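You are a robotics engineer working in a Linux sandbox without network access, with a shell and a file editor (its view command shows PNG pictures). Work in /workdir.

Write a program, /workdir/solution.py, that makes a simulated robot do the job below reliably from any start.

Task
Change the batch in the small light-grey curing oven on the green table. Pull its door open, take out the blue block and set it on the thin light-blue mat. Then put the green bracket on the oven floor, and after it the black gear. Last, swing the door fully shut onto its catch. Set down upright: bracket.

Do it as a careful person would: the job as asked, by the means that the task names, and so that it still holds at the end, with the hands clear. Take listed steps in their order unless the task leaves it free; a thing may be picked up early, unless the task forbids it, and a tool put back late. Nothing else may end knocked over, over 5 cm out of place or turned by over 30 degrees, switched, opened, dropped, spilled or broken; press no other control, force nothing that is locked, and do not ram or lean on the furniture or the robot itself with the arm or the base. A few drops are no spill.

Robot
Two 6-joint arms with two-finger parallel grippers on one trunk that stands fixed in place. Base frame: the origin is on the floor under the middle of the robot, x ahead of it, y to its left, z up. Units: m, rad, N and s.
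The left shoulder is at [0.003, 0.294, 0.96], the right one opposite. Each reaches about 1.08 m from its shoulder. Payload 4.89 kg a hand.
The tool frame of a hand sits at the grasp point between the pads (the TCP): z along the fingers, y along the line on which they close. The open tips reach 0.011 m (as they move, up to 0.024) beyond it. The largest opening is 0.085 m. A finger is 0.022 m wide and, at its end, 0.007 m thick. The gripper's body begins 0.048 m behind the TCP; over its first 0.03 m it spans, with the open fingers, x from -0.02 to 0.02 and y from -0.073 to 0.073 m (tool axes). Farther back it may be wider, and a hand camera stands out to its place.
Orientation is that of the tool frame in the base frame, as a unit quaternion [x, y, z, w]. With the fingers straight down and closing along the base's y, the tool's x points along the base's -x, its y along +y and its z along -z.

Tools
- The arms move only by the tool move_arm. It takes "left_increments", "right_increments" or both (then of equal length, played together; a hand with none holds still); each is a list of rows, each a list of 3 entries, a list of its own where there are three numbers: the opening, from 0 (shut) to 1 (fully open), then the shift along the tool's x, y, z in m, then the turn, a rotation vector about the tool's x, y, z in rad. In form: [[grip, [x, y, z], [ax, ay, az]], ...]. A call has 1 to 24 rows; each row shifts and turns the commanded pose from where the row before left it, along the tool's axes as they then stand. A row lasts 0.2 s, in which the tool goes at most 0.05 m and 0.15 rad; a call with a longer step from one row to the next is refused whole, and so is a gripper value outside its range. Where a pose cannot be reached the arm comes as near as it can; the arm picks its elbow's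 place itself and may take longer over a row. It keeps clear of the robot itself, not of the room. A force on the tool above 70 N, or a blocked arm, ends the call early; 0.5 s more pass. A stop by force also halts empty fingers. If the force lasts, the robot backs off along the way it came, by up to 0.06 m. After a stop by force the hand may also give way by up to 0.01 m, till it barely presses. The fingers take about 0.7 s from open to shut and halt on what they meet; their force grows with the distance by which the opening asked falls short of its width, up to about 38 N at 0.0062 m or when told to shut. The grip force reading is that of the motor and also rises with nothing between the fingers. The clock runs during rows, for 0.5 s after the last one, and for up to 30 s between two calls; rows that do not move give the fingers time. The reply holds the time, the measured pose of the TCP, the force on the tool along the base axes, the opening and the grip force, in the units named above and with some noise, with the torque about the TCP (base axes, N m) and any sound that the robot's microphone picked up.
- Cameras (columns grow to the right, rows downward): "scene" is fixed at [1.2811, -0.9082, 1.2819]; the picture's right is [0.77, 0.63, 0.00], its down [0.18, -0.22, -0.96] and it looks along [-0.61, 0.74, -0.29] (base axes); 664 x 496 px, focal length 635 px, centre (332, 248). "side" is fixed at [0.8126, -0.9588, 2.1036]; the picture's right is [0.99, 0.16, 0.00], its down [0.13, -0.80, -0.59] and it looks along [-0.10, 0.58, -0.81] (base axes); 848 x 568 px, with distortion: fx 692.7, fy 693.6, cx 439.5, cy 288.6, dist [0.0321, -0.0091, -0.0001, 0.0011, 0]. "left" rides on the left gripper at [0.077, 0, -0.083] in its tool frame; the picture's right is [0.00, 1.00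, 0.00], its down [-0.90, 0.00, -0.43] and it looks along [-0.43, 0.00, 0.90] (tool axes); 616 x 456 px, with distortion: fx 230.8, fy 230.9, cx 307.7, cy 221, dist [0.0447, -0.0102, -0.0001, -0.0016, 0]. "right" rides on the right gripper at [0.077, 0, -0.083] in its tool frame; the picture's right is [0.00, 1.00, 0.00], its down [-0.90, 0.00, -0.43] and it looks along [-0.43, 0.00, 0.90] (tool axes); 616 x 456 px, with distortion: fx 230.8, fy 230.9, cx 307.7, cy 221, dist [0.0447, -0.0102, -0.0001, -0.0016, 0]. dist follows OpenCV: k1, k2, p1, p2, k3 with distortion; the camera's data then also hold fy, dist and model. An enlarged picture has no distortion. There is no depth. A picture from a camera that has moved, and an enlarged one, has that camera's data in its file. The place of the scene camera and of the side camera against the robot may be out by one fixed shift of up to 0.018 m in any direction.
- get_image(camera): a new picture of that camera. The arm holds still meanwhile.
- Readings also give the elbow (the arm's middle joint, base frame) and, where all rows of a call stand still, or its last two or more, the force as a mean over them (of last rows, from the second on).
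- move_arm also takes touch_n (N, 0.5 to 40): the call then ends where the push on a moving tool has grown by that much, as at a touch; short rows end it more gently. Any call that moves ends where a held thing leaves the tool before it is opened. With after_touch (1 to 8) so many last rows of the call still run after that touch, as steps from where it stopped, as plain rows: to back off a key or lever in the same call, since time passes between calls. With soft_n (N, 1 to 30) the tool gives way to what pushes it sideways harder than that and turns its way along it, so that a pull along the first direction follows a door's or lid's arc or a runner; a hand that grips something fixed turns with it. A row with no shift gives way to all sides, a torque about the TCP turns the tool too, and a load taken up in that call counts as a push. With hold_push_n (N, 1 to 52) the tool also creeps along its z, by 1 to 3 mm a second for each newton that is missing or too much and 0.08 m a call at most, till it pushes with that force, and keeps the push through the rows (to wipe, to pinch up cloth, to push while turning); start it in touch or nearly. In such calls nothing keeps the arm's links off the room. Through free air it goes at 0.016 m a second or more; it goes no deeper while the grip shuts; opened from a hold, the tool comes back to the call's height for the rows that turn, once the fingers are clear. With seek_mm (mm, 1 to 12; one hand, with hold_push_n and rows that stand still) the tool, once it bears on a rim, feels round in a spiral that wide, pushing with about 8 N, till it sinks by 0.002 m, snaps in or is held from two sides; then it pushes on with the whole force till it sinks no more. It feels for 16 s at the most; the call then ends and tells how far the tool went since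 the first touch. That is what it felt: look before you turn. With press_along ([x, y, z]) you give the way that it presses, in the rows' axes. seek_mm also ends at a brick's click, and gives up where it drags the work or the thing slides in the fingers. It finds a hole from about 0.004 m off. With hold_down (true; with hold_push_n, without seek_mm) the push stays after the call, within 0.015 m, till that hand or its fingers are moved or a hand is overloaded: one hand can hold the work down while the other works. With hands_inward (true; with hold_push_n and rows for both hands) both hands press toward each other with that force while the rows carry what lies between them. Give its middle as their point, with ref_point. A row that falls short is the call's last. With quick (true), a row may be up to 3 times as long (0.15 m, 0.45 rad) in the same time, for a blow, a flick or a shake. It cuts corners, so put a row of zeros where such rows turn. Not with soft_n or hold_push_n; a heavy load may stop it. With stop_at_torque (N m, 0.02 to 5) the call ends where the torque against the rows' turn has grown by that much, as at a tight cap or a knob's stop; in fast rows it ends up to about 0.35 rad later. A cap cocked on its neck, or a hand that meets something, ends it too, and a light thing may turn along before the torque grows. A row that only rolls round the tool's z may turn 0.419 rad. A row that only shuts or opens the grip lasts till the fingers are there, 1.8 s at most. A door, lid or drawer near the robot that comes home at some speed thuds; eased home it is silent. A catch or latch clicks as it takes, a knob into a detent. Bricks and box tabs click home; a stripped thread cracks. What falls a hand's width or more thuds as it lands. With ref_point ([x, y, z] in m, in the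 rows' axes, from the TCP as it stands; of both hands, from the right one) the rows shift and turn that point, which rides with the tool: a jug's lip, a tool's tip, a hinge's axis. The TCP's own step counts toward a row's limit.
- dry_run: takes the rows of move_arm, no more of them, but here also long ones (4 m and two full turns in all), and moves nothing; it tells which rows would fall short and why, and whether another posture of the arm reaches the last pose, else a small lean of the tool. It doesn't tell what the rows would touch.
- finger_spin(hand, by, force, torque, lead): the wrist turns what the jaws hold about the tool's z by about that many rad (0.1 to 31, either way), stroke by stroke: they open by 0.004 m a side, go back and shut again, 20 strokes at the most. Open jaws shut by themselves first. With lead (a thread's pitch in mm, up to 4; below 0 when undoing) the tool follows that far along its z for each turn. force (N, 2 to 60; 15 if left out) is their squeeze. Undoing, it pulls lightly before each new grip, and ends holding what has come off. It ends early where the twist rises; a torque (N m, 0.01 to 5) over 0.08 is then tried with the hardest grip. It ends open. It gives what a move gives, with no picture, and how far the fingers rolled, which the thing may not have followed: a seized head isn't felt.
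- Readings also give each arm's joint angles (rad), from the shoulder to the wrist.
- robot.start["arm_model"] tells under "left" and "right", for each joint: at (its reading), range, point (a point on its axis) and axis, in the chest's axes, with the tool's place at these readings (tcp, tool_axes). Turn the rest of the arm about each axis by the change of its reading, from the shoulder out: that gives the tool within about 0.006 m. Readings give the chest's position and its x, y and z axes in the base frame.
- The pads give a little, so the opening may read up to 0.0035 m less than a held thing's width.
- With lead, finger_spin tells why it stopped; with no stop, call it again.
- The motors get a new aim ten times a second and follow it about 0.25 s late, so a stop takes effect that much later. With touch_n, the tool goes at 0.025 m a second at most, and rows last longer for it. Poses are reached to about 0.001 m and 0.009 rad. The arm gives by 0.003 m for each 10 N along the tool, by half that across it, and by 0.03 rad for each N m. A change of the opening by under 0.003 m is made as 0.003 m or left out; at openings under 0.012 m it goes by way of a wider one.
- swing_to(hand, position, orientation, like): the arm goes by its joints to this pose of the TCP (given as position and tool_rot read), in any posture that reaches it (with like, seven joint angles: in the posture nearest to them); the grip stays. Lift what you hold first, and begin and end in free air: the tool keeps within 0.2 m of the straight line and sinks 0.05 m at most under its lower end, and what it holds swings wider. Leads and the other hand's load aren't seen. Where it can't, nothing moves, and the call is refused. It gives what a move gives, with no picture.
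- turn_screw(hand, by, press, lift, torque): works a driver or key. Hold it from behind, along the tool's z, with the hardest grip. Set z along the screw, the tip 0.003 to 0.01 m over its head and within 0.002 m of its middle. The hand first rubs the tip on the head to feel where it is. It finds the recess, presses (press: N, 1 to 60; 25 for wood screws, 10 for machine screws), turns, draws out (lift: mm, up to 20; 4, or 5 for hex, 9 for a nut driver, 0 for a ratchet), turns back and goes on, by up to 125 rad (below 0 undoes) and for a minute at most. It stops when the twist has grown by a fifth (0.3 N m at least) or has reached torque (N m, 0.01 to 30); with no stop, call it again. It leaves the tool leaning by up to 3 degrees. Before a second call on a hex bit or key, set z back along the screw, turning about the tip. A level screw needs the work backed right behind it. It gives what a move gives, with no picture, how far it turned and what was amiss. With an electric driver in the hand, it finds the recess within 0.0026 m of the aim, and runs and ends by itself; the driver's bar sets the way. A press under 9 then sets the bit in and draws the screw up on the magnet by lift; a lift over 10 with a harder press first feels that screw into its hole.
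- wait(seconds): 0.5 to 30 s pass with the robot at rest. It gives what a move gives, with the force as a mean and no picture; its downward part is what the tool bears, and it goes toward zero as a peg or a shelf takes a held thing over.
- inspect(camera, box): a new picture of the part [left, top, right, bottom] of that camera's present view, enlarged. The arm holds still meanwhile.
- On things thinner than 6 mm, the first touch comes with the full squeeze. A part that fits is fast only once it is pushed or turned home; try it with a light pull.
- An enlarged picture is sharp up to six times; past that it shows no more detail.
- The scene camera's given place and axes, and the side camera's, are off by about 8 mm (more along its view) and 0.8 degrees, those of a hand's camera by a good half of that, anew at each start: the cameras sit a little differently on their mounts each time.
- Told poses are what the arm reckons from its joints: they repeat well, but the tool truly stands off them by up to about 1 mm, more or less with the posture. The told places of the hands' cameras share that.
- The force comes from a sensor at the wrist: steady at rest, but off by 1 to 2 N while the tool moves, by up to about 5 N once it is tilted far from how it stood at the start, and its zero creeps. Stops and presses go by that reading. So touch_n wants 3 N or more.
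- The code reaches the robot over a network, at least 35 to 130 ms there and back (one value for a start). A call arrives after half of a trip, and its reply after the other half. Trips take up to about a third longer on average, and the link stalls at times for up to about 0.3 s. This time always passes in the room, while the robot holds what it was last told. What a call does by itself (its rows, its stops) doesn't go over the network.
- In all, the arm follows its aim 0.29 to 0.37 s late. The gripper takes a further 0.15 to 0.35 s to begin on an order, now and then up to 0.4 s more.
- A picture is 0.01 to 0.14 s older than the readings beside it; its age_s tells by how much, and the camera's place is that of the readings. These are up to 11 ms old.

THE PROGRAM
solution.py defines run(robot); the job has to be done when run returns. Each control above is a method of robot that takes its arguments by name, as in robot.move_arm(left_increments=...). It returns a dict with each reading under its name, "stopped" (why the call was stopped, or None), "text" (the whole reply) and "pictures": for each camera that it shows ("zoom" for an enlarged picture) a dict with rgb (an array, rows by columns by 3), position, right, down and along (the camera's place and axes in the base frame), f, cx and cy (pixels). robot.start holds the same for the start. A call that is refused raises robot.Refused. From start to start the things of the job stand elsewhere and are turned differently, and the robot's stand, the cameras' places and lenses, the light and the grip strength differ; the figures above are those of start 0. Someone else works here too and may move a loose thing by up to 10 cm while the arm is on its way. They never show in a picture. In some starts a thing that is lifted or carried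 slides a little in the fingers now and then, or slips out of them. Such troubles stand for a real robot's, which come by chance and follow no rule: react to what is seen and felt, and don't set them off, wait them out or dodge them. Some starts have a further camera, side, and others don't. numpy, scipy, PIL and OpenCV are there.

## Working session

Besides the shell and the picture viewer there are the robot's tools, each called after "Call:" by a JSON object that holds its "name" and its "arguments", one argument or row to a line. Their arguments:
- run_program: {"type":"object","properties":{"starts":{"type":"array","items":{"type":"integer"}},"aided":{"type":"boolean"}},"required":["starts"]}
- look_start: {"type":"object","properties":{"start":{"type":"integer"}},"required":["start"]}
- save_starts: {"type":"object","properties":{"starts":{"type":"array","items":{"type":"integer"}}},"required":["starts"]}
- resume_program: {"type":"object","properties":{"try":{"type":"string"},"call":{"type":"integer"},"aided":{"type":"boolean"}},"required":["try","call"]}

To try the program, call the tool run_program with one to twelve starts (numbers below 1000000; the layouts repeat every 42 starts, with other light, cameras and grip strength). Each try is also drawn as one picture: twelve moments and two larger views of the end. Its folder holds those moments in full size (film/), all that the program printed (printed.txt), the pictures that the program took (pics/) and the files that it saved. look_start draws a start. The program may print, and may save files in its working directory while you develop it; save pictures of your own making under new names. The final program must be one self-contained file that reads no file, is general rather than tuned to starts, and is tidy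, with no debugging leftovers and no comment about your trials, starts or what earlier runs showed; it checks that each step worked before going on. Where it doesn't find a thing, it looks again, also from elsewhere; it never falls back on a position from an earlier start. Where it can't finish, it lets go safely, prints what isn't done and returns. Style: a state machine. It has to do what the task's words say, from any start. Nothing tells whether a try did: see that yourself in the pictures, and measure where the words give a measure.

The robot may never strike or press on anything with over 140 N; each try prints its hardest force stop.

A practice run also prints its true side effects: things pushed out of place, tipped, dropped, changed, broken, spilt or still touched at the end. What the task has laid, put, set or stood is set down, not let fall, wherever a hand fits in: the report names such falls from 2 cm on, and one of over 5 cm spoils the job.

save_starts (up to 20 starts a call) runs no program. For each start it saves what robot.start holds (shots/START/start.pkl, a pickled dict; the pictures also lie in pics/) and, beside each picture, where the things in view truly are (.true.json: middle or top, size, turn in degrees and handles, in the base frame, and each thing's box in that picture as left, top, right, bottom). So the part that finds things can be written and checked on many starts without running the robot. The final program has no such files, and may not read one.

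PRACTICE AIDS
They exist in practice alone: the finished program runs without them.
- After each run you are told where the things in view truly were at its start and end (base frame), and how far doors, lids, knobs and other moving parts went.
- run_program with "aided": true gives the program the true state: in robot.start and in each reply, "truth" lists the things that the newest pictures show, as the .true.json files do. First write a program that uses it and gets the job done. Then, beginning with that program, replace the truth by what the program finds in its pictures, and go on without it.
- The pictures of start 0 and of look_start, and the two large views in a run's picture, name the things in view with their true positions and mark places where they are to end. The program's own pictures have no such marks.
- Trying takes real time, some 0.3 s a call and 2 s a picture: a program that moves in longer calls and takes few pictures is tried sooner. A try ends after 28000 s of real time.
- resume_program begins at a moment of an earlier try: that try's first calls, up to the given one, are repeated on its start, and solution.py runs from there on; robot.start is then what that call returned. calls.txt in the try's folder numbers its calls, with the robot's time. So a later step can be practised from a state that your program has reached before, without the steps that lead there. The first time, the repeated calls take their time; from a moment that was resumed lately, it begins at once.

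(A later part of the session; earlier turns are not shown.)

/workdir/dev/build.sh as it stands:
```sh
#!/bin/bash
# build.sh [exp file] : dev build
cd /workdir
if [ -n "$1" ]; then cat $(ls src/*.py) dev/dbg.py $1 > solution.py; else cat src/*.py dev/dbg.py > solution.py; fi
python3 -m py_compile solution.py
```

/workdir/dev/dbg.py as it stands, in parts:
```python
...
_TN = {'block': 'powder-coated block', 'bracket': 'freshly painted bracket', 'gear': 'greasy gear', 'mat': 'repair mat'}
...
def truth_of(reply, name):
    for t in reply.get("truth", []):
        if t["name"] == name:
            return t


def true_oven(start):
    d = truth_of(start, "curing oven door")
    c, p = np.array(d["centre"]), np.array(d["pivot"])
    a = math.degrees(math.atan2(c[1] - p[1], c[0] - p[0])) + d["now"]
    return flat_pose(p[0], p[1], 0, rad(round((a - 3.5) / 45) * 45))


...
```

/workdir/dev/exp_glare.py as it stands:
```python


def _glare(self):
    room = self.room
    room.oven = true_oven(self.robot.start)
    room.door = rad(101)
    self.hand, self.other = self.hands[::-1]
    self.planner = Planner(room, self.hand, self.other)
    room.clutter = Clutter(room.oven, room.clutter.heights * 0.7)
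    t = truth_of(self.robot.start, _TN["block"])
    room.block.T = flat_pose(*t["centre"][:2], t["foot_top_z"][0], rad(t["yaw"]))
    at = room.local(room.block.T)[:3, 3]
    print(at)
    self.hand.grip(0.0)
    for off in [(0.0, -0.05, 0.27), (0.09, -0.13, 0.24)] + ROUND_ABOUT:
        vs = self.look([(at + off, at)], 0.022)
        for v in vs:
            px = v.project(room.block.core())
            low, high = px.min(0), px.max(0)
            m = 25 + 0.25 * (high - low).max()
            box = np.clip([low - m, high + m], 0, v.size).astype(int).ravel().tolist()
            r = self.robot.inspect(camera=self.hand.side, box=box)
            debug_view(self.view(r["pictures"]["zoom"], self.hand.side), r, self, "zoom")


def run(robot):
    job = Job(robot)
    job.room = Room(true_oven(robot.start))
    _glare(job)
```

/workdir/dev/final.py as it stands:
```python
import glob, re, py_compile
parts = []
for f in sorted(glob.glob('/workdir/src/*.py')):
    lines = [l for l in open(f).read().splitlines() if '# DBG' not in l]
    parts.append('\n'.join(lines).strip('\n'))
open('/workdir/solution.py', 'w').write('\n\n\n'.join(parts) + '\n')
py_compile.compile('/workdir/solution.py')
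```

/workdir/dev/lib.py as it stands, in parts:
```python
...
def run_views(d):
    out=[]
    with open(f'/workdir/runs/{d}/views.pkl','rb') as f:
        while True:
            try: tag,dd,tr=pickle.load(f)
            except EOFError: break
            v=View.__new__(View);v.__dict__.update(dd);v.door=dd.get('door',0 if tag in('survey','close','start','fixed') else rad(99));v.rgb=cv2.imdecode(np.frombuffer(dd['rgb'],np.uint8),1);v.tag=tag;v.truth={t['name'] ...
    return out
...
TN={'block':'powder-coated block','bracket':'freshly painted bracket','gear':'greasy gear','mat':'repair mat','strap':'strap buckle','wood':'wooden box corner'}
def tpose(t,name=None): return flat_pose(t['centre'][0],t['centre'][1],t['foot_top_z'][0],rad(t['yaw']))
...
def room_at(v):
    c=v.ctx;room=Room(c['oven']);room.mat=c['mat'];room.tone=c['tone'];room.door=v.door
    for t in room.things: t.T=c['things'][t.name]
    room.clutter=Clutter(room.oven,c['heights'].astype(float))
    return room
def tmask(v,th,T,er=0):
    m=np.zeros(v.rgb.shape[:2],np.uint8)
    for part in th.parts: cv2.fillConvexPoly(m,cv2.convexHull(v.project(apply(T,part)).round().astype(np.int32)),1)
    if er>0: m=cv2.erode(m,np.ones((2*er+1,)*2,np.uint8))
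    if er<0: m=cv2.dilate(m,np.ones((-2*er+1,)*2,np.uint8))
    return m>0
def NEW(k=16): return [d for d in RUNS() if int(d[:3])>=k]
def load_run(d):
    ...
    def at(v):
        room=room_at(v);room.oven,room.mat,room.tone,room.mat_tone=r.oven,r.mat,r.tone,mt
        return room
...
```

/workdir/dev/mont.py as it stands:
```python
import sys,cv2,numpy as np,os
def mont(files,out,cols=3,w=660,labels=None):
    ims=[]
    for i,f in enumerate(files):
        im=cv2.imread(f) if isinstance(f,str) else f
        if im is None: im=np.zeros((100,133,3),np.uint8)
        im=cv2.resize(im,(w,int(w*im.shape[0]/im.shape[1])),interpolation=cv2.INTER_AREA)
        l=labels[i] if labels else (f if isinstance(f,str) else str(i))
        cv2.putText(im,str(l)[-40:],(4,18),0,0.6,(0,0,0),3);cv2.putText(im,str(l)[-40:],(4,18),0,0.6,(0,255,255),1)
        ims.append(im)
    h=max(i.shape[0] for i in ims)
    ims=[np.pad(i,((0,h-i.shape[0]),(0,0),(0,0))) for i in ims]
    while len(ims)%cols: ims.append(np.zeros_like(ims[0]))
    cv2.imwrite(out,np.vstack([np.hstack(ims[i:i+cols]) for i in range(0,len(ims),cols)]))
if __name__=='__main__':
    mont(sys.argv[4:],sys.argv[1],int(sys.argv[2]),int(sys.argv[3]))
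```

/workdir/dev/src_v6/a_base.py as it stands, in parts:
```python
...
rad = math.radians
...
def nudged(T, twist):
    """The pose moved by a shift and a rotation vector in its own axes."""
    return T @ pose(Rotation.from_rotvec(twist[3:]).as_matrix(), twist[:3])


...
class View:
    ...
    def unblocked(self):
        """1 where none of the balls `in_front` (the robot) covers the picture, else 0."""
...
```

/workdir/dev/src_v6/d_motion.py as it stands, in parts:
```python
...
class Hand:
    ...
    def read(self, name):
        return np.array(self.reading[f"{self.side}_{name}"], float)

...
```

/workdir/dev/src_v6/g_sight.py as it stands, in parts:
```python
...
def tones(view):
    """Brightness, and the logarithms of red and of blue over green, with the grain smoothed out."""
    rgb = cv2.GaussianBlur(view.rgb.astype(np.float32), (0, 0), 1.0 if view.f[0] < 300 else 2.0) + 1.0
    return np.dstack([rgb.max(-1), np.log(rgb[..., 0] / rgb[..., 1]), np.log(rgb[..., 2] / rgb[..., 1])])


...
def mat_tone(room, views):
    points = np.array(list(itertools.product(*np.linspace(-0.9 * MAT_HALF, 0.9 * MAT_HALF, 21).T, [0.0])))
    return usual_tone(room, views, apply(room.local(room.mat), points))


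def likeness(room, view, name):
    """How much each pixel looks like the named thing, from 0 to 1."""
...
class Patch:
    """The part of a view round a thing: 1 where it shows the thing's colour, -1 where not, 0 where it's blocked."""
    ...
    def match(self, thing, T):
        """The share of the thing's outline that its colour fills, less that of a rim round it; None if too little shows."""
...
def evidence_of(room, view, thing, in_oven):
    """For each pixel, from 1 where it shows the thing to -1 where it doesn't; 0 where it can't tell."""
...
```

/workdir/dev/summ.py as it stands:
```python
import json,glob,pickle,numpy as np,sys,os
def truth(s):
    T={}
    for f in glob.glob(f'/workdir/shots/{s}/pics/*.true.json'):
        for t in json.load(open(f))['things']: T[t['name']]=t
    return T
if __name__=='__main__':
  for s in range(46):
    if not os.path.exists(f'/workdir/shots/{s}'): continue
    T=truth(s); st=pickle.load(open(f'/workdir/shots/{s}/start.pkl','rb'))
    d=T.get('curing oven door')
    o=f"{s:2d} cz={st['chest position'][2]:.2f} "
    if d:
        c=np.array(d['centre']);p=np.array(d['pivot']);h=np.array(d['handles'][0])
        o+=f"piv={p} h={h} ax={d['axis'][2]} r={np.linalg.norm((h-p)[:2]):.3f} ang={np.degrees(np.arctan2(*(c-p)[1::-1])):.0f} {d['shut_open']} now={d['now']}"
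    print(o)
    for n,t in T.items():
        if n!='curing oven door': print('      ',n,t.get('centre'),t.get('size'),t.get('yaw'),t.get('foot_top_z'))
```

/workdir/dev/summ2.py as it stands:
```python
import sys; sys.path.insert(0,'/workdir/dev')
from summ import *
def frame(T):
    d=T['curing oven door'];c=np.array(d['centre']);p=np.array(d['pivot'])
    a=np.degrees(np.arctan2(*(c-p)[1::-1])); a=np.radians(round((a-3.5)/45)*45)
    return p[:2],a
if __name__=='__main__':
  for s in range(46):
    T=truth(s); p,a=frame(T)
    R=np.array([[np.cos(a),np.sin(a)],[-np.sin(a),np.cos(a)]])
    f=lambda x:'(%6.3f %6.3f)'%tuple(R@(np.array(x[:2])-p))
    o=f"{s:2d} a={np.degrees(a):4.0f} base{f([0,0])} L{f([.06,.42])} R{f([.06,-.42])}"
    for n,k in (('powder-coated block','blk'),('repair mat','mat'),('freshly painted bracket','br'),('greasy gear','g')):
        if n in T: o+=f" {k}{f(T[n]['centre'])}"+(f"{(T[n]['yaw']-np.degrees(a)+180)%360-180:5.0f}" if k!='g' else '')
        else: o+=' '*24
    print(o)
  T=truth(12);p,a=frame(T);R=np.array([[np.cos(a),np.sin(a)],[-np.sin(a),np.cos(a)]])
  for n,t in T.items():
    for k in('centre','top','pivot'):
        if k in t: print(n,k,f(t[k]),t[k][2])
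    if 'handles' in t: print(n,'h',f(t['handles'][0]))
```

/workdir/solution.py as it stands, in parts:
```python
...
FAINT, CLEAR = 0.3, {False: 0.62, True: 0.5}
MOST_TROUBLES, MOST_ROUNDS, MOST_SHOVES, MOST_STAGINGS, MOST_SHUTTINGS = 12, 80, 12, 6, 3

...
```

View /workdir/dev/m1.png

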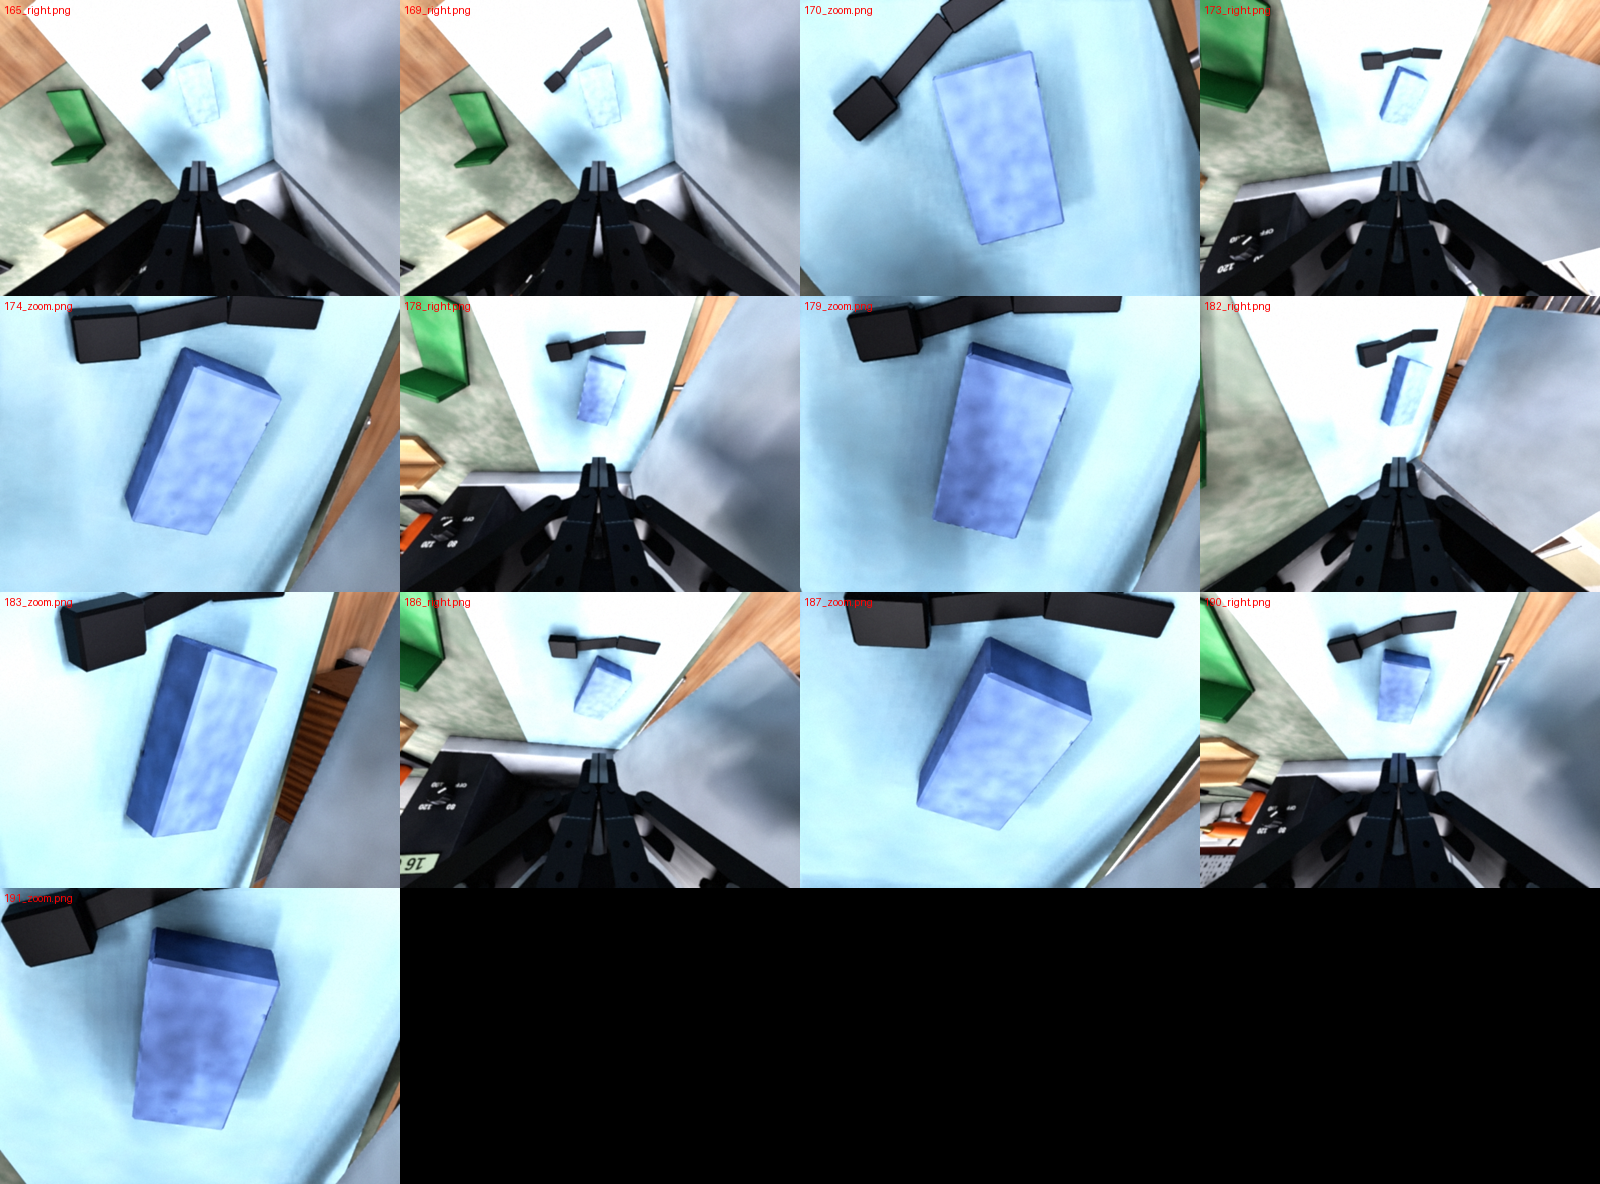

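```bash
cd /workdir; dev/build.sh; sed -i 's/^MOST_TROUBLES, MOST_ROUNDS, MOST_SHOVES, MOST_STAGINGS, MOST_SHUTTINGS = 12,/MOST_TROUBLES, MOST_ROUNDS, MOST_SHOVES, MOST_STAGINGS, MOST_SHUTTINGS = 1,/' solution.py; grep -n "^MOST_TROUBLES" solution.py
```

```text
1757:MOST_TROUBLES, MOST_ROUNDS, MOST_SHOVES, MOST_STAGINGS, MOST_SHUTTINGS = 1, 80, 12, 6, 3
```

Call:
{"name": "run_program", "arguments": {
  "starts": [286],
  "aided": true
}}

```text
start 286: the program ran to its end; ended at 449 s after 251 calls; force stops 0; side effects: none; picture: runs/051_start286/film.png
truly, at the start (base frame, m): curing oven door middle [0.679, -0.432, 1.049], turned to 0.0 degrees (shut 0.0, open 105.0); powder-coated block middle [0.836, -0.472, 0.952], turned 116.0 degrees; repair mat middle [0.49, -0.388, 0.901], turned 90.0 degrees; freshly painted bracket middle [0.424, -0.568, 0.93], turned 156.0 degrees; floor of the curing oven top [0.83, -0.44, 0.94], turned -90.0 degrees; greasy gear middle [0.402, -0.845, 0.92], turned 120.0 degrees; curing oven dial middle [0.68, -0.63, 1.03], turned to -0.0 degrees (shut 0.0, open 270.0); strap buckle middle [0.422, -0.373, 0.909], turned 98.0 degrees; wooden box corner middle [0.62, -0.773, 0.935], turned -90.0 degrees; assembly table left top drawer middle [0.56, -0.58, 0.786], slid to 0.0 (shut 0.0, open 0.383)
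truly, at the end (base frame, m): curing oven door middle [0.679, -0.432, 1.049], turned to 0.0 degrees (shut 0.0, open 105.0); powder-coated block middle [0.51, -0.393, 0.915], turned 165.0 degrees; repair mat middle [0.49, -0.388, 0.901], turned 90.0 degrees; freshly painted bracket middle [0.826, -0.414, 0.97], turned 105.0 degrees; floor of the curing oven top [0.83, -0.44, 0.94], turned -90.0 degrees; greasy gear middle [0.743, -0.463, 0.96], turned -180.0 degrees; curing oven dial middle [0.68, -0.63, 1.03], turned to -0.0 degrees (shut 0.0, open 270.0); strap buckle middle [0.422, -0.373, 0.909], turned 98.0 degrees
truly, parts that move: curing oven door turns from 0 (shut) to 105 (open) degrees: 0 at the start, 0 to 102.4 on the way, 0 at the end; curing oven dial turns from 0 (shut) to 270 (open) degrees: -0 at the start, -0 to -0 on the way, -0 at the end; assembly table left top drawer slides from 0 (shut) to 383 (open) mm: 0 at the start, 0 to 0 on the way, 0 at the end; glue gun switch turns from 0 (shut) to 50 (open) degrees: -0 at the start, -0 to -0 on the way, -0 at the end; glue gun trigger slides from 0 (shut) to 3 (open) mm: -0 at the start, -0 to -0 on the way, -0 at the end; glue stick slides from 0 (shut) to 45 (open) mm: 0 at the start, 0 to 0 on the way, 0 at the end; assembly table left second drawer slides from 0 (shut) to 383 (open) mm: 0 at the start, 0 to 0 on the way, 0 at the end; assembly table left third drawer slides from 0 (shut) to 383 (open) mm: 0 at the start, 0 to 0 on the way, 0 at the end
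Done: the block is on the mat, the bracket and the gear are in the oven, and its door is shut.
```

```bash
cd /workdir; python3 dev/final.py; grep -vE "^  \[" runs/051_start286/moves.txt | cut -c1-200 | sed -n 1,140p
```

```text
== find_oven  [1] cpu=0
first 255 oven error [1.7 4. ] -0.03
== park  [1] cpu=5
== survey  [2] cpu=5
survey 5 288 oven error [ 1.  -0.4] 0.26
found bracket (0.286,-0.245,0.900,-114) q=0.95 err [ 1.2 -1.4  0. ] -0deg h=0.060
found bracket (0.286,-0.245,0.900,-115) q=0.95 err [ 1.4 -1.2  0. ] 1deg h=0.060
found gear (0.562,-0.269,0.900,90) q=0.90 err [-0.7  0.8  0. ] -0deg h=0.040
found gear (0.563,-0.270,0.900,90) q=0.89 err [0.8 2.3 0. ] -0deg h=0.040
== choose  [29] cpu=10
== open_door  [29] cpu=10
== leave_handle  [39] cpu=11
== check_door  [41] cpu=11
door seen 102.0 believed 103.0 true 102.4
== choose  [48] cpu=12
== locate block [48] cpu=12
found block (0.190,0.171,0.940,-154) q=0.95 err [2.  4.1 0. ] -1deg h=0.025
found block (0.190,0.171,0.940,-152) q=0.94 err [2.3 4.1 0. ] -2deg h=0.025
== choose block [60] cpu=13
== plan block [60] cpu=13
shove drag 0.02 (0.130,0.135,0.940,-152)
== shove block [60] cpu=15
  truth check err [2.3 4.1 0. ] -2deg h=0.025 {'tilt': 0}
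still there block 0.0011 0.96
  truth check err [2.3 4.1 0. ] -2deg h=0.025 {'tilt': 0}
still there block 0.0027 0.92
dim
  truth check err [2.3 4.1 0. ] -2deg h=0.025 {'tilt': 0}
still there block 0.0043 0.82
== locate block [73] cpu=15
found block (0.132,0.136,0.940,-154) q=0.97 err [2.8 4.2 0. ] -0deg h=0.025
== choose block [79] cpu=16
== plan block [79] cpu=16
shove twist 0.018 (0.094,0.173,0.940,-115)
== shove block [79] cpu=17
  truth check err [2.8 4.2 0. ] -0deg h=0.025 {'tilt': 0}
still there block 0.0011 0.98
  truth check err [2.8 4.2 0. ] -0deg h=0.025 {'tilt': 0}
still there block 0.0015 0.97
resync 0.0041 0.009
  truth check err [2.8 4.2 0. ] -0deg h=0.025 {'tilt': 0}
still there block 0.003 0.94
== locate block [91] cpu=17
found block (0.093,0.168,0.940,75) q=0.96 err [-3.1 -1.4  0. ] -0deg h=0.025
== choose block [97] cpu=17
== plan block [97] cpu=17
shove drag 0.02 (0.160,0.100,0.940,75)
== shove block [97] cpu=18
  truth check err [-3.1 -1.4  0. ] -0deg h=0.025 {'tilt': 0}
still there block 0.0011 0.97
  truth check err [-3.1 -1.4  0. ] -0deg h=0.025 {'tilt': 0}
still there block 0.0014 0.97
dim
  truth check err [-3.1 -1.4  0. ] -0deg h=0.025 {'tilt': 0}
still there block 0.0034 0.83
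== locate block [110] cpu=18
found block (0.158,0.101,0.940,79) q=0.92 err [-2.9 -1.3  0. ] -1deg h=0.025
== choose block [116] cpu=19
== plan block [116] cpu=19
plan block 19mm p52u h75 w0.05 z0.949 (0.158,0.101,0.940,79) -> (0.110,-0.155,0.903,75)
== approach block [116] cpu=19
  truth check err [-2.9 -1.3  0. ] -1deg h=0.025 {'tilt': 0}
still there block 0.0014 0.94
  truth check err [-2.9 -1.3  0. ] -1deg h=0.025 {'tilt': 0}
still there block 0.0011 0.9
  truth check err [-2.9 -1.3  0. ] -1deg h=0.025 {'tilt': 0}
still there block 0.001 0.98
== grasp block [126] cpu=19
== carry block [127] cpu=19
== set_down block [131] cpu=19
set down dz -0.0033
== locate block [134] cpu=19
found block (0.119,-0.140,0.903,123) q=0.30 err [-10.6  18.7   0. ] -49deg h=0.025
VISION FAIL block 141
  fits g70:1.00 g110:0.98 r90:0.35 r0:0.19
  fits g80:1.00 g100:1.00 g70:0.92 g40:0.75 r90:0.34
  fits g130x:1.00 g40x:1.00 g50x:1.00 r0:0.99 r90:0.34
lying block (0.111,-0.160,0.903,-105) tilt 0 z 0.903..0.928 q=0.66 err [-1. -2.  0.] TRUE tilt 0 z [0.903, 0.928] [153]
== choose block [153] cpu=24
== plan bracket [153] cpu=24
plan bracket 17mm p24 h105 w0.006 z0.957 (0.286,-0.245,0.900,-115) -> (0.132,0.155,0.940,-165)
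== approach bracket [153] cpu=25
  truth check err [ 1.4 -1.2  0. ] 1deg h=0.060 {'tilt': 0}
still there bracket 0.0016 0.94
  truth check err [ 1.4 -1.2  0. ] 1deg h=0.060 {'tilt': 0}
still there bracket 0.0007 0.94
  truth check err [ 1.4 -1.2  0. ] 1deg h=0.060 {'tilt': 0}
still there bracket 0.0005 0.98
== grasp bracket [163] cpu=25
== carry bracket [164] cpu=25
== set_down bracket [168] cpu=25
set down dz 0.0016
== locate bracket [171] cpu=25
dim
dim
found bracket (0.132,0.161,0.940,-165) q=0.98 err [1.5 3.9 0. ] -1deg h=0.060
== choose bracket [180] cpu=26
== plan gear [180] cpu=26
plan gear 17mm p45 h60 w0.025 z0.957 (0.563,-0.270,0.900,90) -> (0.182,0.075,0.940,150)
== approach gear [180] cpu=44
  truth check err [0.8 2.3 0. ] -0deg h=0.040 {'tilt': 0}
still there gear 0.0035 0.88
  truth check err [0.8 2.3 0. ] -0deg h=0.040 {'tilt': 0}
still there gear 0.003 0.88
  truth check err [0.8 2.3 0. ] -0deg h=0.040 {'tilt': 0}
still there gear 0.004 0.67
== grasp gear [191] cpu=44
== carry gear [192] cpu=44
== set_down gear [196] cpu=44
set down dz 0.0008
== locate gear [199] cpu=44
found gear (0.182,0.076,0.940,90) q=0.75 err [-2.2  1.7  0. ] -0deg h=0.040
== choose gear [206] cpu=45
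== review gear [206] cpu=45
found bracket (0.130,0.164,0.940,-165) q=0.81 err [0.1 7.4 0. ] -0deg h=0.060
found gear (0.181,0.078,0.940,90) q=0.79 err [-4.5  0.2  0. ] -0deg h=0.040
found block (0.119,-0.146,0.903,126) q=0.41 err [-5.1 15.4  0. ] -51deg h=0.025
VISION FAIL block 218
  fits g80:1.00 g100:0.99 g120:0.94 g40:0.93 r90:0.46
  fits g100:1.00 g80:0.99 r90:0.46 r0:0.32
  fits g40x:1.00 g50x:0.99 g130x:0.98 r0:0.79 g60x:0.78
lying block (0.112,-0.160,0.903,77) tilt 0 z 0.903..0.928 q=0.62 err [-1. -3.  0.] TRUE tilt 0 z [0.903, 0.928] [230]
== choose gear [230] cpu=50
== shut_door gear [230] cpu=50
click True
== leave_handle gear [240] cpu=51
== check_door gear [242] cpu=51
door seen 1.5 believed 0.0 true 0.0
== choose gear [249] cpu=52
== withdraw gear [249] cpu=52
found block (0.128,-0.139,0.903,116) q=0.12 err [-9.3 25.6  0. ] -42deg h=0.025
VISION FAIL block 252
```

```bash
cd /workdir; cat > dev/t55.py <<'E'
from lib import *
V=run_views('051_start286');c=V[-1].ctx
room=room_at(V[-1]);room.mat_tone=c['mat_tone'];room.door=rad(102)
print(room.tone,room.mat_tone)
Z=run_views('050_start286')
ims=[]
for v in Z:
    v.T=nudged(v.told,c['mounts'][v.camera])
    T=tpose(v.truth[TN['block']])
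    room.block.T=T
    m=tmask(v,room.block,T,3);rim=tmask(v,room.block,T,-25 if v.tag=='zoom' else -10)&~tmask(v,room.block,T,-6 if v.tag=='zoom' else -3)
    t=tones(v)
    print(v.tag,v.rgb.shape,'block',np.percentile(t[m],[10,50,90],axis=0).T.round(2).tolist(),'rim',np.percentile(t[rim],[10,50,90],axis=0).T.round(2).tolist(),'G',np.percentile(v.rgb[m][:,1],[20,50,80]))
    e=evidence_of(room,v,room.block,False)
    print('   match',Patch(v,e,T[:3,3]).match(room.block,T))
    a=likeness(room,v,'block');g=likeness(room,v,'glaring block')
    if v.tag=='zoom':
        ims.append(np.vstack([cv2.resize(v.rgb[:,:,::-1],(260,260)),cv2.resize((np.dstack([a,g,a])*255).astype(np.uint8),(260,260))]))
cv2.imwrite('/workdir/dev/m1.png',np.hstack(ims))
E
cd dev; python3 t55.py
```

```text
[ 2.1612337e+02 -4.8281021e-02 -8.1344061e-02] [ 2.5562114e+02 -6.4028869e-04  8.3104191e-05]
close (456, 616, 3) block [[254.96, 255.66, 255.93], [-0.17, -0.12, -0.06], [-0.0, 0.0, 0.03]] rim [[254.59, 255.65, 255.91], [-0.22, -0.16, -0.03], [-0.0, 0.0, 0.07]] G [252. 255. 255.]
   match -0.014986627055361204
zoom (456, 616, 3) block [[254.79, 255.43, 255.69], [-0.24, -0.22, -0.2], [0.16, 0.23, 0.31]] rim [[215.88, 233.02, 255.35], [-0.29, -0.27, -0.22], [0.09, 0.15, 0.17]] G [192. 203. 212.]
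   match 0.18524699599465955
close (456, 616, 3) block [[228.42, 255.54, 255.92], [-0.3, -0.14, -0.08], [-0.0, 0.0, 0.34]] rim [[254.98, 255.64, 255.92], [-0.16, -0.05, -0.0], [-0.0, 0.0, 0.0]] G [240. 254. 255.]
   match 0.26618049225159524
zoom (456, 616, 3) block [[155.31, 255.29, 255.67], [-0.44, -0.22, -0.2], [0.18, 0.25, 0.55]] rim [[229.05, 251.12, 255.51], [-0.27, -0.23, -0.2], [0.07, 0.11, 0.14]] G [165. 197. 208.]
   match 0.26028678304239405
close (456, 616, 3) block [[237.95, 255.34, 255.91], [-0.25, -0.21, -0.12], [0.0, 0.19, 0.4]] rim [[210.89, 254.84, 255.84], [-0.28, -0.25, -0.08], [-0.0, 0.09, 0.17]] G [171. 211. 253.]
   match 0.2306396489758119
zoom (456, 616, 3) block [[183.62, 235.09, 255.59], [-0.27, -0.25, -0.21], [0.2, 0.4, 0.48]] rim [[156.87, 208.45, 254.22], [-0.31, -0.29, -0.25], [0.12, 0.17, 0.22]] G [124. 156. 198.]
   match 0.25245500570678614
close (456, 616, 3) block [[193.82, 255.14, 255.91], [-0.48, -0.19, -0.1], [-0.0, 0.03, 0.54]] rim [[255.04, 255.67, 255.93], [-0.15, -0.03, -0.0], [-0.0, 0.0, 0.0]] G [119. 248. 255.]
   match 0.414423396477235
zoom (456, 616, 3) block [[146.78, 255.11, 255.65], [-0.53, -0.25, -0.22], [0.14, 0.26, 0.59]] rim [[250.13, 255.47, 255.74], [-0.27, -0.22, -0.18], [-0.0, 0.01, 0.14]] G [ 85. 196. 214.]
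   match 0.848249923263454
close (456, 616, 3) block [[189.52, 255.25, 255.9], [-0.48, -0.18, -0.15], [0.01, 0.08, 0.56]] rim [[234.64, 255.52, 255.91], [-0.26, -0.11, -0.03], [-0.0, 0.0, 0.14]] G [156. 236. 249.]
   match 0.3094179588357454
zoom (456, 616, 3) block [[139.27, 255.24, 255.67], [-0.55, -0.24, -0.21], [0.15, 0.27, 0.63]] rim [[194.94, 254.93, 255.66], [-0.3, -0.25, -0.2], [0.0, 0.12, 0.19]] G [ 91. 194. 212.]
   match 0.5961358124887026
close (456, 616, 3) block [[161.73, 254.89, 255.86], [-0.52, -0.22, -0.19], [0.1, 0.29, 0.61]] rim [[198.31, 255.03, 255.84], [-0.29, -0.23, -0.03], [-0.0, 0.06, 0.17]] G [159. 190. 217.]
   match 0.6128335949764521
zoom (456, 616, 3) block [[111.09, 224.1, 255.38], [-0.6, -0.25, -0.23], [0.31, 0.43, 0.67]] rim [[141.71, 219.67, 255.57], [-0.33, -0.29, -0.21], [0.03, 0.17, 0.22]] G [118. 145. 174.]
   match 0.4728301864498652
```

View /workdir/dev/m1.png

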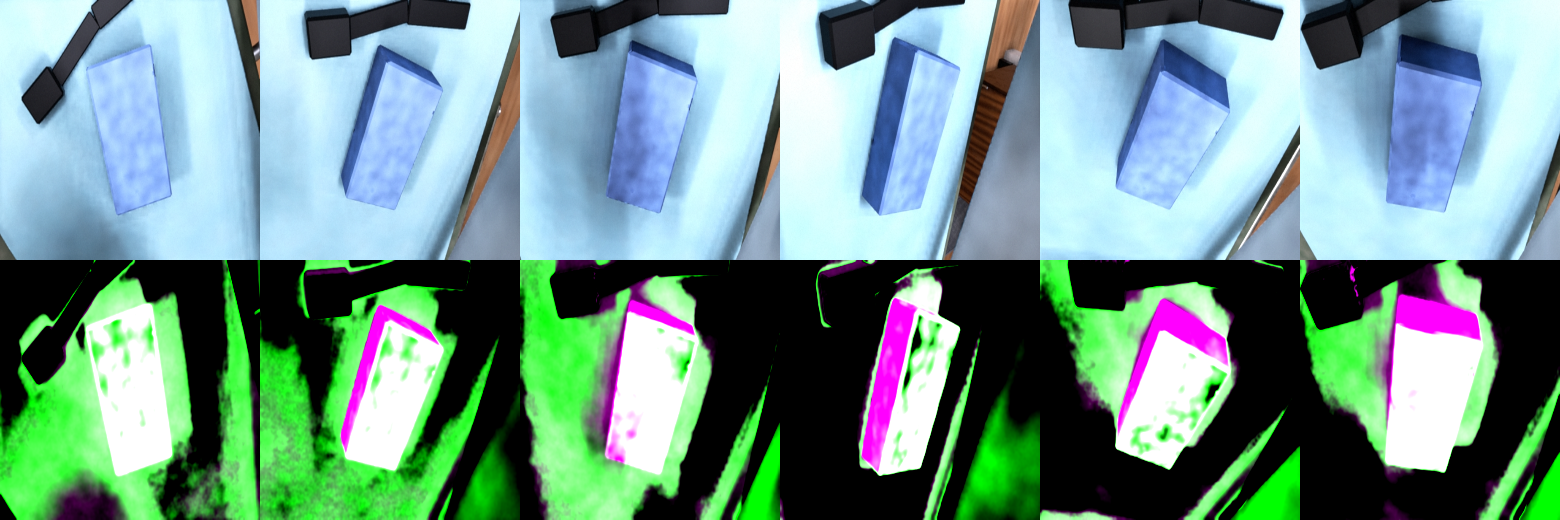

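```bash
cd /workdir; cat > dev/t56.py <<'E'
from lib import *
out=[]
for d in NEW(20):
    try: V,at=load_run(d)
    except Exception as e: continue
    ms=[];n=None
    for v in V:
        t=v.truth.get(TN['block'])
        if not t or v.tag not in('close',) or t['foot_top_z'][0]>0.91 or t['tilt']>2 or v.ctx['thing']!='block': continue
        room=at(v);T=tpose(t);m=tmask(v,room.block,T,2)
        if m.sum()<100: continue
        e=evidence_of(room,v,room.block,False);p=Patch(v,e,T[:3,3]).match(room.block,T)
        a=(2*likeness(room,v,'block')-0.999)*v.unblocked();p2=Patch(v,a.astype(np.float32),T[:3,3]).match(room.block,T)
        n=n or v.ctx['n']
        ms.append((round(p or 0,2),round(p2 or 0,2),np.median(v.rgb[m],0).astype(int).tolist()))
    if ms: out.append((ms[0][1],d,n,ms[:2],room.mat_tone.round(2).tolist()))
for o in sorted(out): print(o[1],o[2],o[3],np.round(o[4],2))
E
cd dev; timeout 550 python3 t56.py
```

```text
030_start3 202 [(0.21, 0.01, [206, 242, 255]), (1.0, 0.64, [184, 216, 253])] [ 2.5564e+02 -1.3000e-01  2.0000e-02]
032_start14 182 [(0.95, 0.09, [183, 203, 234]), (0.98, 0.24, [166, 188, 221])] [ 2.4471e+02 -1.0000e-01  3.0000e-02]
032_start3 164 [(0.78, 0.09, [198, 232, 255]), (1.0, 0.58, [186, 218, 254])] [ 2.5566e+02 -1.3000e-01  1.0000e-02]
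031_start14 187 [(0.75, 0.15, [196, 217, 245]), (0.96, 0.71, [187, 211, 248])] [ 2.4482e+02 -1.0000e-01  3.0000e-02]
031_start21 247 [(0.69, 0.4, [153, 178, 216]), (0.9, 0.21, [167, 192, 228])] [ 2.3086e+02 -1.0000e-01  2.0000e-02]
051_start286 138 [(0.39, 0.42, [180, 221, 255]), (0.25, 0.22, [225, 254, 255])] [255.62  -0.     0.  ]
030_start1 94 [(0.92, 0.93, [165, 196, 248]), (0.93, 0.92, [169, 201, 253])] [ 2.5446e+02 -1.1000e-01  5.0000e-02]
037_start36 189 [(0.9, 0.94, [182, 208, 247]), (0.49, 0.18, [208, 238, 255])] [ 2.5496e+02 -1.0000e-01  0.0000e+00]
031_start1 104 [(0.98, 0.95, [157, 186, 234]), (0.97, 0.94, [169, 199, 251])] [ 2.519e+02 -1.100e-01  6.000e-02]
031_start5 111 [(0.99, 0.97, [142, 171, 214]), (0.96, 0.88, [181, 211, 253])] [ 2.4435e+02 -1.3000e-01  6.0000e-02]
032_start4 165 [(0.98, 0.98, [181, 206, 243]), (0.98, 0.96, [187, 213, 250])] [ 2.4621e+02 -1.0000e-01  2.0000e-02]
037_start38 178 [(1.0, 0.98, [175, 203, 241]), (1.0, 0.98, [177, 206, 245])] [ 2.4946e+02 -1.1000e-01  3.0000e-02]
030_start2 169 [(0.99, 0.99, [144, 176, 224]), (0.99, 0.98, [174, 203, 242])] [ 2.5448e+02 -1.1000e-01  3.0000e-02]
```

```bash
cd /workdir; python3 - <<'E'
s=open('dev/exp_glare.py').read()
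s=s.replace("""    self.hand, self.other = self.hands[::-1]
""","""    t = truth_of(self.robot.start, _TN["block"])
    self.hand, self.other = sorted(self.hands, key=lambda h: np.linalg.norm(h.aim[:3, 3] - t["centre"]))
    room.door = rad(truth_of(self.robot.start, "curing oven door")["now"])
""").replace("    room.oven = true_oven(self.robot.start)\n","").replace("true_oven(robot.start))","true_oven(robot.start))")
open('dev/exp_glare.py','w').write(s)
E
dev/build.sh dev/exp_glare.py; for x in "030_start3 202" "032_start14 182" "031_start21 247" "037_start36 189"; do set -- $x; awk -v n=$2 '$1>=n-3 && $1<=n+3' runs/$1/calls.txt | tr '\n' ';'; echo; done
```

```text
199 328.4 s move_arm;200 329.4 s wait;201 329.6 s get_image;202 331.4 s move_arm;203 332.4 s wait;204 332.5 s get_image;205 338.1 s move_arm;
179 283.6 s move_arm;180 284.6 s wait;181 284.7 s get_image;182 286.5 s move_arm;183 287.6 s wait;184 287.6 s get_image;185 293.9 s move_arm;
244 319.5 s move_arm;245 320.5 s wait;246 320.6 s get_image;247 322.1 s move_arm;248 323.2 s wait;249 323.2 s get_image;250 330.8 s move_arm;
186 354.6 s move_arm;187 355.7 s wait;188 355.8 s get_image;189 357.5 s move_arm;190 358.6 s wait;191 358.8 s get_image;192 364.9 s move_arm;
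```

Call:
{"name": "resume_program", "arguments": {
  "try": "030_start3",
  "call": 201,
  "aided": true
}}

```text
start 3: the program ran to its end; ended at 349 s after 25 calls; force stops 0; side effects: none; picture: runs/052_start3/film.png
truly, at the start (base frame, m): curing oven door middle [0.929, 0.318, 1.049], turned to 0.0 degrees (shut 0.0, open 105.0); powder-coated block middle [1.031, 0.293, 0.952], turned 166.0 degrees; repair mat middle [0.743, 0.267, 0.901], turned -171.0 degrees; freshly painted bracket middle [0.713, -0.097, 0.93], turned -172.0 degrees; greasy gear middle [0.664, 0.007, 0.92], turned 35.0 degrees
truly, at the end (base frame, m): curing oven door middle [0.772, 0.49, 1.049], turned to 102.0 degrees (shut 0.0, open 105.0); powder-coated block middle [0.748, 0.293, 0.915], turned -164.0 degrees; repair mat middle [0.743, 0.267, 0.901], turned -171.0 degrees; freshly painted bracket middle [0.713, -0.097, 0.93], turned -172.0 degrees; greasy gear middle [0.664, 0.007, 0.92], turned 35.0 degrees; strap buckle middle [0.738, 0.196, 0.909], turned -163.0 degrees; assembly table left top drawer middle [0.81, 0.17, 0.786], slid to 0.0 (shut 0.0, open 0.383); curing oven dial middle [0.93, 0.12, 1.03], turned to -0.0 degrees (shut 0.0, open 270.0); assembly table left second drawer middle [0.81, 0.17, 0.686], slid to 0.0 (shut 0.0, open 0.383)
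truly, parts that move: curing oven door turns from 0 (shut) to 105 (open) degrees: 0 at the start, 0 to 102 on the way, 102 at the end; curing oven dial turns from 0 (shut) to 270 (open) degrees: -0 at the start, -0 to -0 on the way, -0 at the end; glue gun switch turns from 0 (shut) to 50 (open) degrees: -0 at the start, -0 to -0 on the way, -0 at the end; glue gun trigger slides from 0 (shut) to 3 (open) mm: -0 at the start, -0 to -0 on the way, -0 at the end; assembly table left top drawer slides from 0 (shut) to 383 (open) mm: 0 at the start, 0 to 0 on the way, 0 at the end; glue stick slides from 0 (shut) to 45 (open) mm: 0 at the start, 0 to 0 on the way, 0 at the end; assembly table left second drawer slides from 0 (shut) to 383 (open) mm: 0 at the start, 0 to 0 on the way, 0 at the end; assembly table left third drawer slides from 0 (shut) to 383 (open) mm: 0 at the start, 0 to 0 on the way, 0 at the end
[ 0.175 -0.172  0.903]
```

Call:
{"name": "resume_program", "arguments": {
  "try": "032_start14",
  "call": 181,
  "aided": true
}}

```text
start 14: the program ran to its end; ended at 309 s after 26 calls; force stops 0; side effects: none; picture: runs/053_start14/film.png
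truly, at the start (base frame, m): curing oven door middle [0.574, 0.812, 1.049], turned to 0.0 degrees (shut 0.0, open 105.0); repair mat middle [0.502, 0.615, 0.901], turned 135.0 degrees; freshly painted bracket middle [0.831, 0.251, 0.93], turned -120.0 degrees; greasy gear middle [0.6, 0.448, 0.92], turned 1.0 degrees
truly, at the end (base frame, m): curing oven door middle [0.341, 0.822, 1.049], turned to 102.2 degrees (shut 0.0, open 105.0); powder-coated block middle [0.522, 0.629, 0.915], turned 60.0 degrees; repair mat middle [0.502, 0.615, 0.901], turned 135.0 degrees; freshly painted bracket middle [0.831, 0.251, 0.93], turned -120.0 degrees; floor of the curing oven top [0.686, 0.912, 0.94], turned -45.0 degrees; greasy gear middle [0.6, 0.448, 0.92], turned 1.0 degrees; strap buckle middle [0.443, 0.577, 0.909], turned 143.0 degrees; curing oven dial middle [0.714, 0.672, 1.03], turned to -0.0 degrees (shut 0.0, open 270.0); assembly table left top drawer middle [0.594, 0.622, 0.786], slid to 0.0 (shut 0.0, open 0.383); assembly table left second drawer middle [0.594, 0.622, 0.686], slid to 0.0 (shut 0.0, open 0.383)
truly, parts that move: curing oven door turns from 0 (shut) to 105 (open) degrees: 0 at the start, 0 to 102.2 on the way, 102.2 at the end; curing oven dial turns from 0 (shut) to 270 (open) degrees: -0 at the start, -0 to -0 on the way, -0 at the end; glue gun switch turns from 0 (shut) to 50 (open) degrees: -0 at the start, -0 to -0 on the way, -0 at the end; glue stick slides from 0 (shut) to 45 (open) mm: 0 at the start, 0 to 0 on the way, 0 at the end; heat gun switch turns from 0 (shut) to 50 (open) degrees: -0 at the start, -0 to -0 on the way, -0 at the end; assembly table left top drawer slides from 0 (shut) to 383 (open) mm: 0 at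 the start, 0 to 0 on the way, 0 at the end; assembly table left second drawer slides from 0 (shut) to 383 (open) mm: 0 at the start, 0 to 0 on the way, 0 at the end; assembly table left third drawer slides from 0 (shut) to 383 (open) mm: 0 at the start, 0 to 0 on the way, 0 at the end
[ 0.24253763 -0.1562706   0.903     ]
```

Call:
{"name": "resume_program", "arguments": {
  "try": "031_start21",
  "call": 246,
  "aided": true
}}

```text
start 21: the program ran to its end; ended at 339 s after 25 calls; force stops 0; side effects: none; picture: runs/054_start21/film.png
truly, at the start (base frame, m): curing oven door middle [0.929, 0.218, 1.049], turned to 0.0 degrees (shut 0.0, open 105.0); repair mat middle [0.744, 0.244, 0.901], turned -8.0 degrees; freshly painted bracket middle [0.655, -0.057, 0.93], turned 13.0 degrees; greasy gear middle [0.668, -0.179, 0.92], turned -98.0 degrees; strap buckle middle [0.769, 0.31, 0.909], turned 0.0 degrees
truly, at the end (base frame, m): curing oven door middle [0.772, 0.391, 1.049], turned to 102.5 degrees (shut 0.0, open 105.0); powder-coated block middle [0.748, 0.237, 0.915], turned 46.0 degrees; repair mat middle [0.744, 0.244, 0.901], turned -8.0 degrees; freshly painted bracket middle [0.655, -0.057, 0.93], turned 13.0 degrees; floor of the curing oven top [1.08, 0.21, 0.94], turned -90.0 degrees; greasy gear middle [0.668, -0.179, 0.92], turned -98.0 degrees; strap buckle middle [0.769, 0.31, 0.909], turned 0.0 degrees; curing oven dial middle [0.93, 0.02, 1.03], turned to -0.0 degrees (shut 0.0, open 270.0); assembly table left top drawer middle [0.81, 0.07, 0.786], slid to 0.0 (shut 0.0, open 0.383); assembly table left second drawer middle [0.81, 0.07, 0.686], slid to 0.0 (shut 0.0, open 0.383); wooden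 box corner middle [0.87, -0.105, 0.935], turned -90.0 degrees
truly, parts that move: curing oven door turns from 0 (shut) to 105 (open) degrees: 0 at the start, 0 to 102.5 on the way, 102.5 at the end; curing oven dial turns from 0 (shut) to 270 (open) degrees: -0 at the start, -0 to -0 on the way, -0 at the end; assembly table left top drawer slides from 0 (shut) to 383 (open) mm: 0 at the start, 0 to 0 on the way, 0 at the end; assembly table left second drawer slides from 0 (shut) to 383 (open) mm: 0 at the start, 0 to 0 on the way, 0 at the end; assembly table left third drawer slides from 0 (shut) to 383 (open) mm: 0 at the start, 0 to 0 on the way, 0 at the end
[ 0.131 -0.172  0.903]
```

Call:
{"name": "resume_program", "arguments": {
  "try": "037_start36",
  "call": 188,
  "aided": true
}}

```text
start 36: the program ran to its end; ended at 380 s after 25 calls; force stops 0; side effects: none; picture: runs/055_start36/film.png
truly, at the start (base frame, m): curing oven door middle [0.574, 0.882, 1.049], turned to 0.0 degrees (shut 0.0, open 105.0); powder-coated block middle [0.686, 1.036, 0.952], turned -31.0 degrees; repair mat middle [0.468, 0.727, 0.901], turned -157.0 degrees; freshly painted bracket middle [0.71, 0.469, 0.93], turned -179.0 degrees; floor of the curing oven top [0.686, 0.983, 0.94], turned -45.0 degrees; greasy gear middle [0.704, 0.691, 0.92], turned 9.0 degrees; strap buckle middle [0.481, 0.658, 0.909], turned -149.0 degrees; curing oven dial middle [0.714, 0.742, 1.03], turned to -0.0 degrees (shut 0.0, open 270.0)
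truly, at the end (base frame, m): curing oven door middle [0.34, 0.893, 1.049], turned to 102.6 degrees (shut 0.0, open 105.0); powder-coated block middle [0.45, 0.747, 0.915], turned -90.0 degrees; repair mat middle [0.468, 0.727, 0.901], turned -157.0 degrees; freshly painted bracket middle [0.71, 0.469, 0.93], turned -179.0 degrees; floor of the curing oven top [0.686, 0.983, 0.94], turned -45.0 degrees; greasy gear middle [0.704, 0.691, 0.92], turned 9.0 degrees; strap buckle middle [0.481, 0.658, 0.909], turned -149.0 degrees; curing oven dial middle [0.714, 0.742, 1.03], turned to -0.0 degrees (shut 0.0, open 270.0); assembly table left top drawer middle [0.594, 0.693, 0.786], slid to 0.0 (shut 0.0, open 0.383); assembly table left second drawer middle [0.594, 0.693, 0.686], slid to 0.0 (shut 0.0, open 0.383)
truly, parts that move: curing oven door turns from 0 (shut) to 105 (open) degrees: 0 at the start, 0 to 102.6 on the way, 102.6 at the end; curing oven dial turns from 0 (shut) to 270 (open) degrees: -0 at the start, -0 to -0 on the way, -0 at the end; glue gun trigger slides from 0 (shut) to 3 (open) mm: -0 at the start, -0 to -0 on the way, -0 at the end; assembly table left top drawer slides from 0 (shut) to 383 (open) mm: 0 at the start, 0 to 0 on the way, 0 at the end; assembly table left second drawer slides from 0 (shut) to 383 (open) mm: 0 at the start, 0 to 0 on the way, 0 at the end; assembly table left third drawer slides from 0 (shut) to 383 (open) mm: 0 at the start, 0 to 0 on the way, 0 at the end
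[ 0.15768481 -0.17324116  0.903     ]
```

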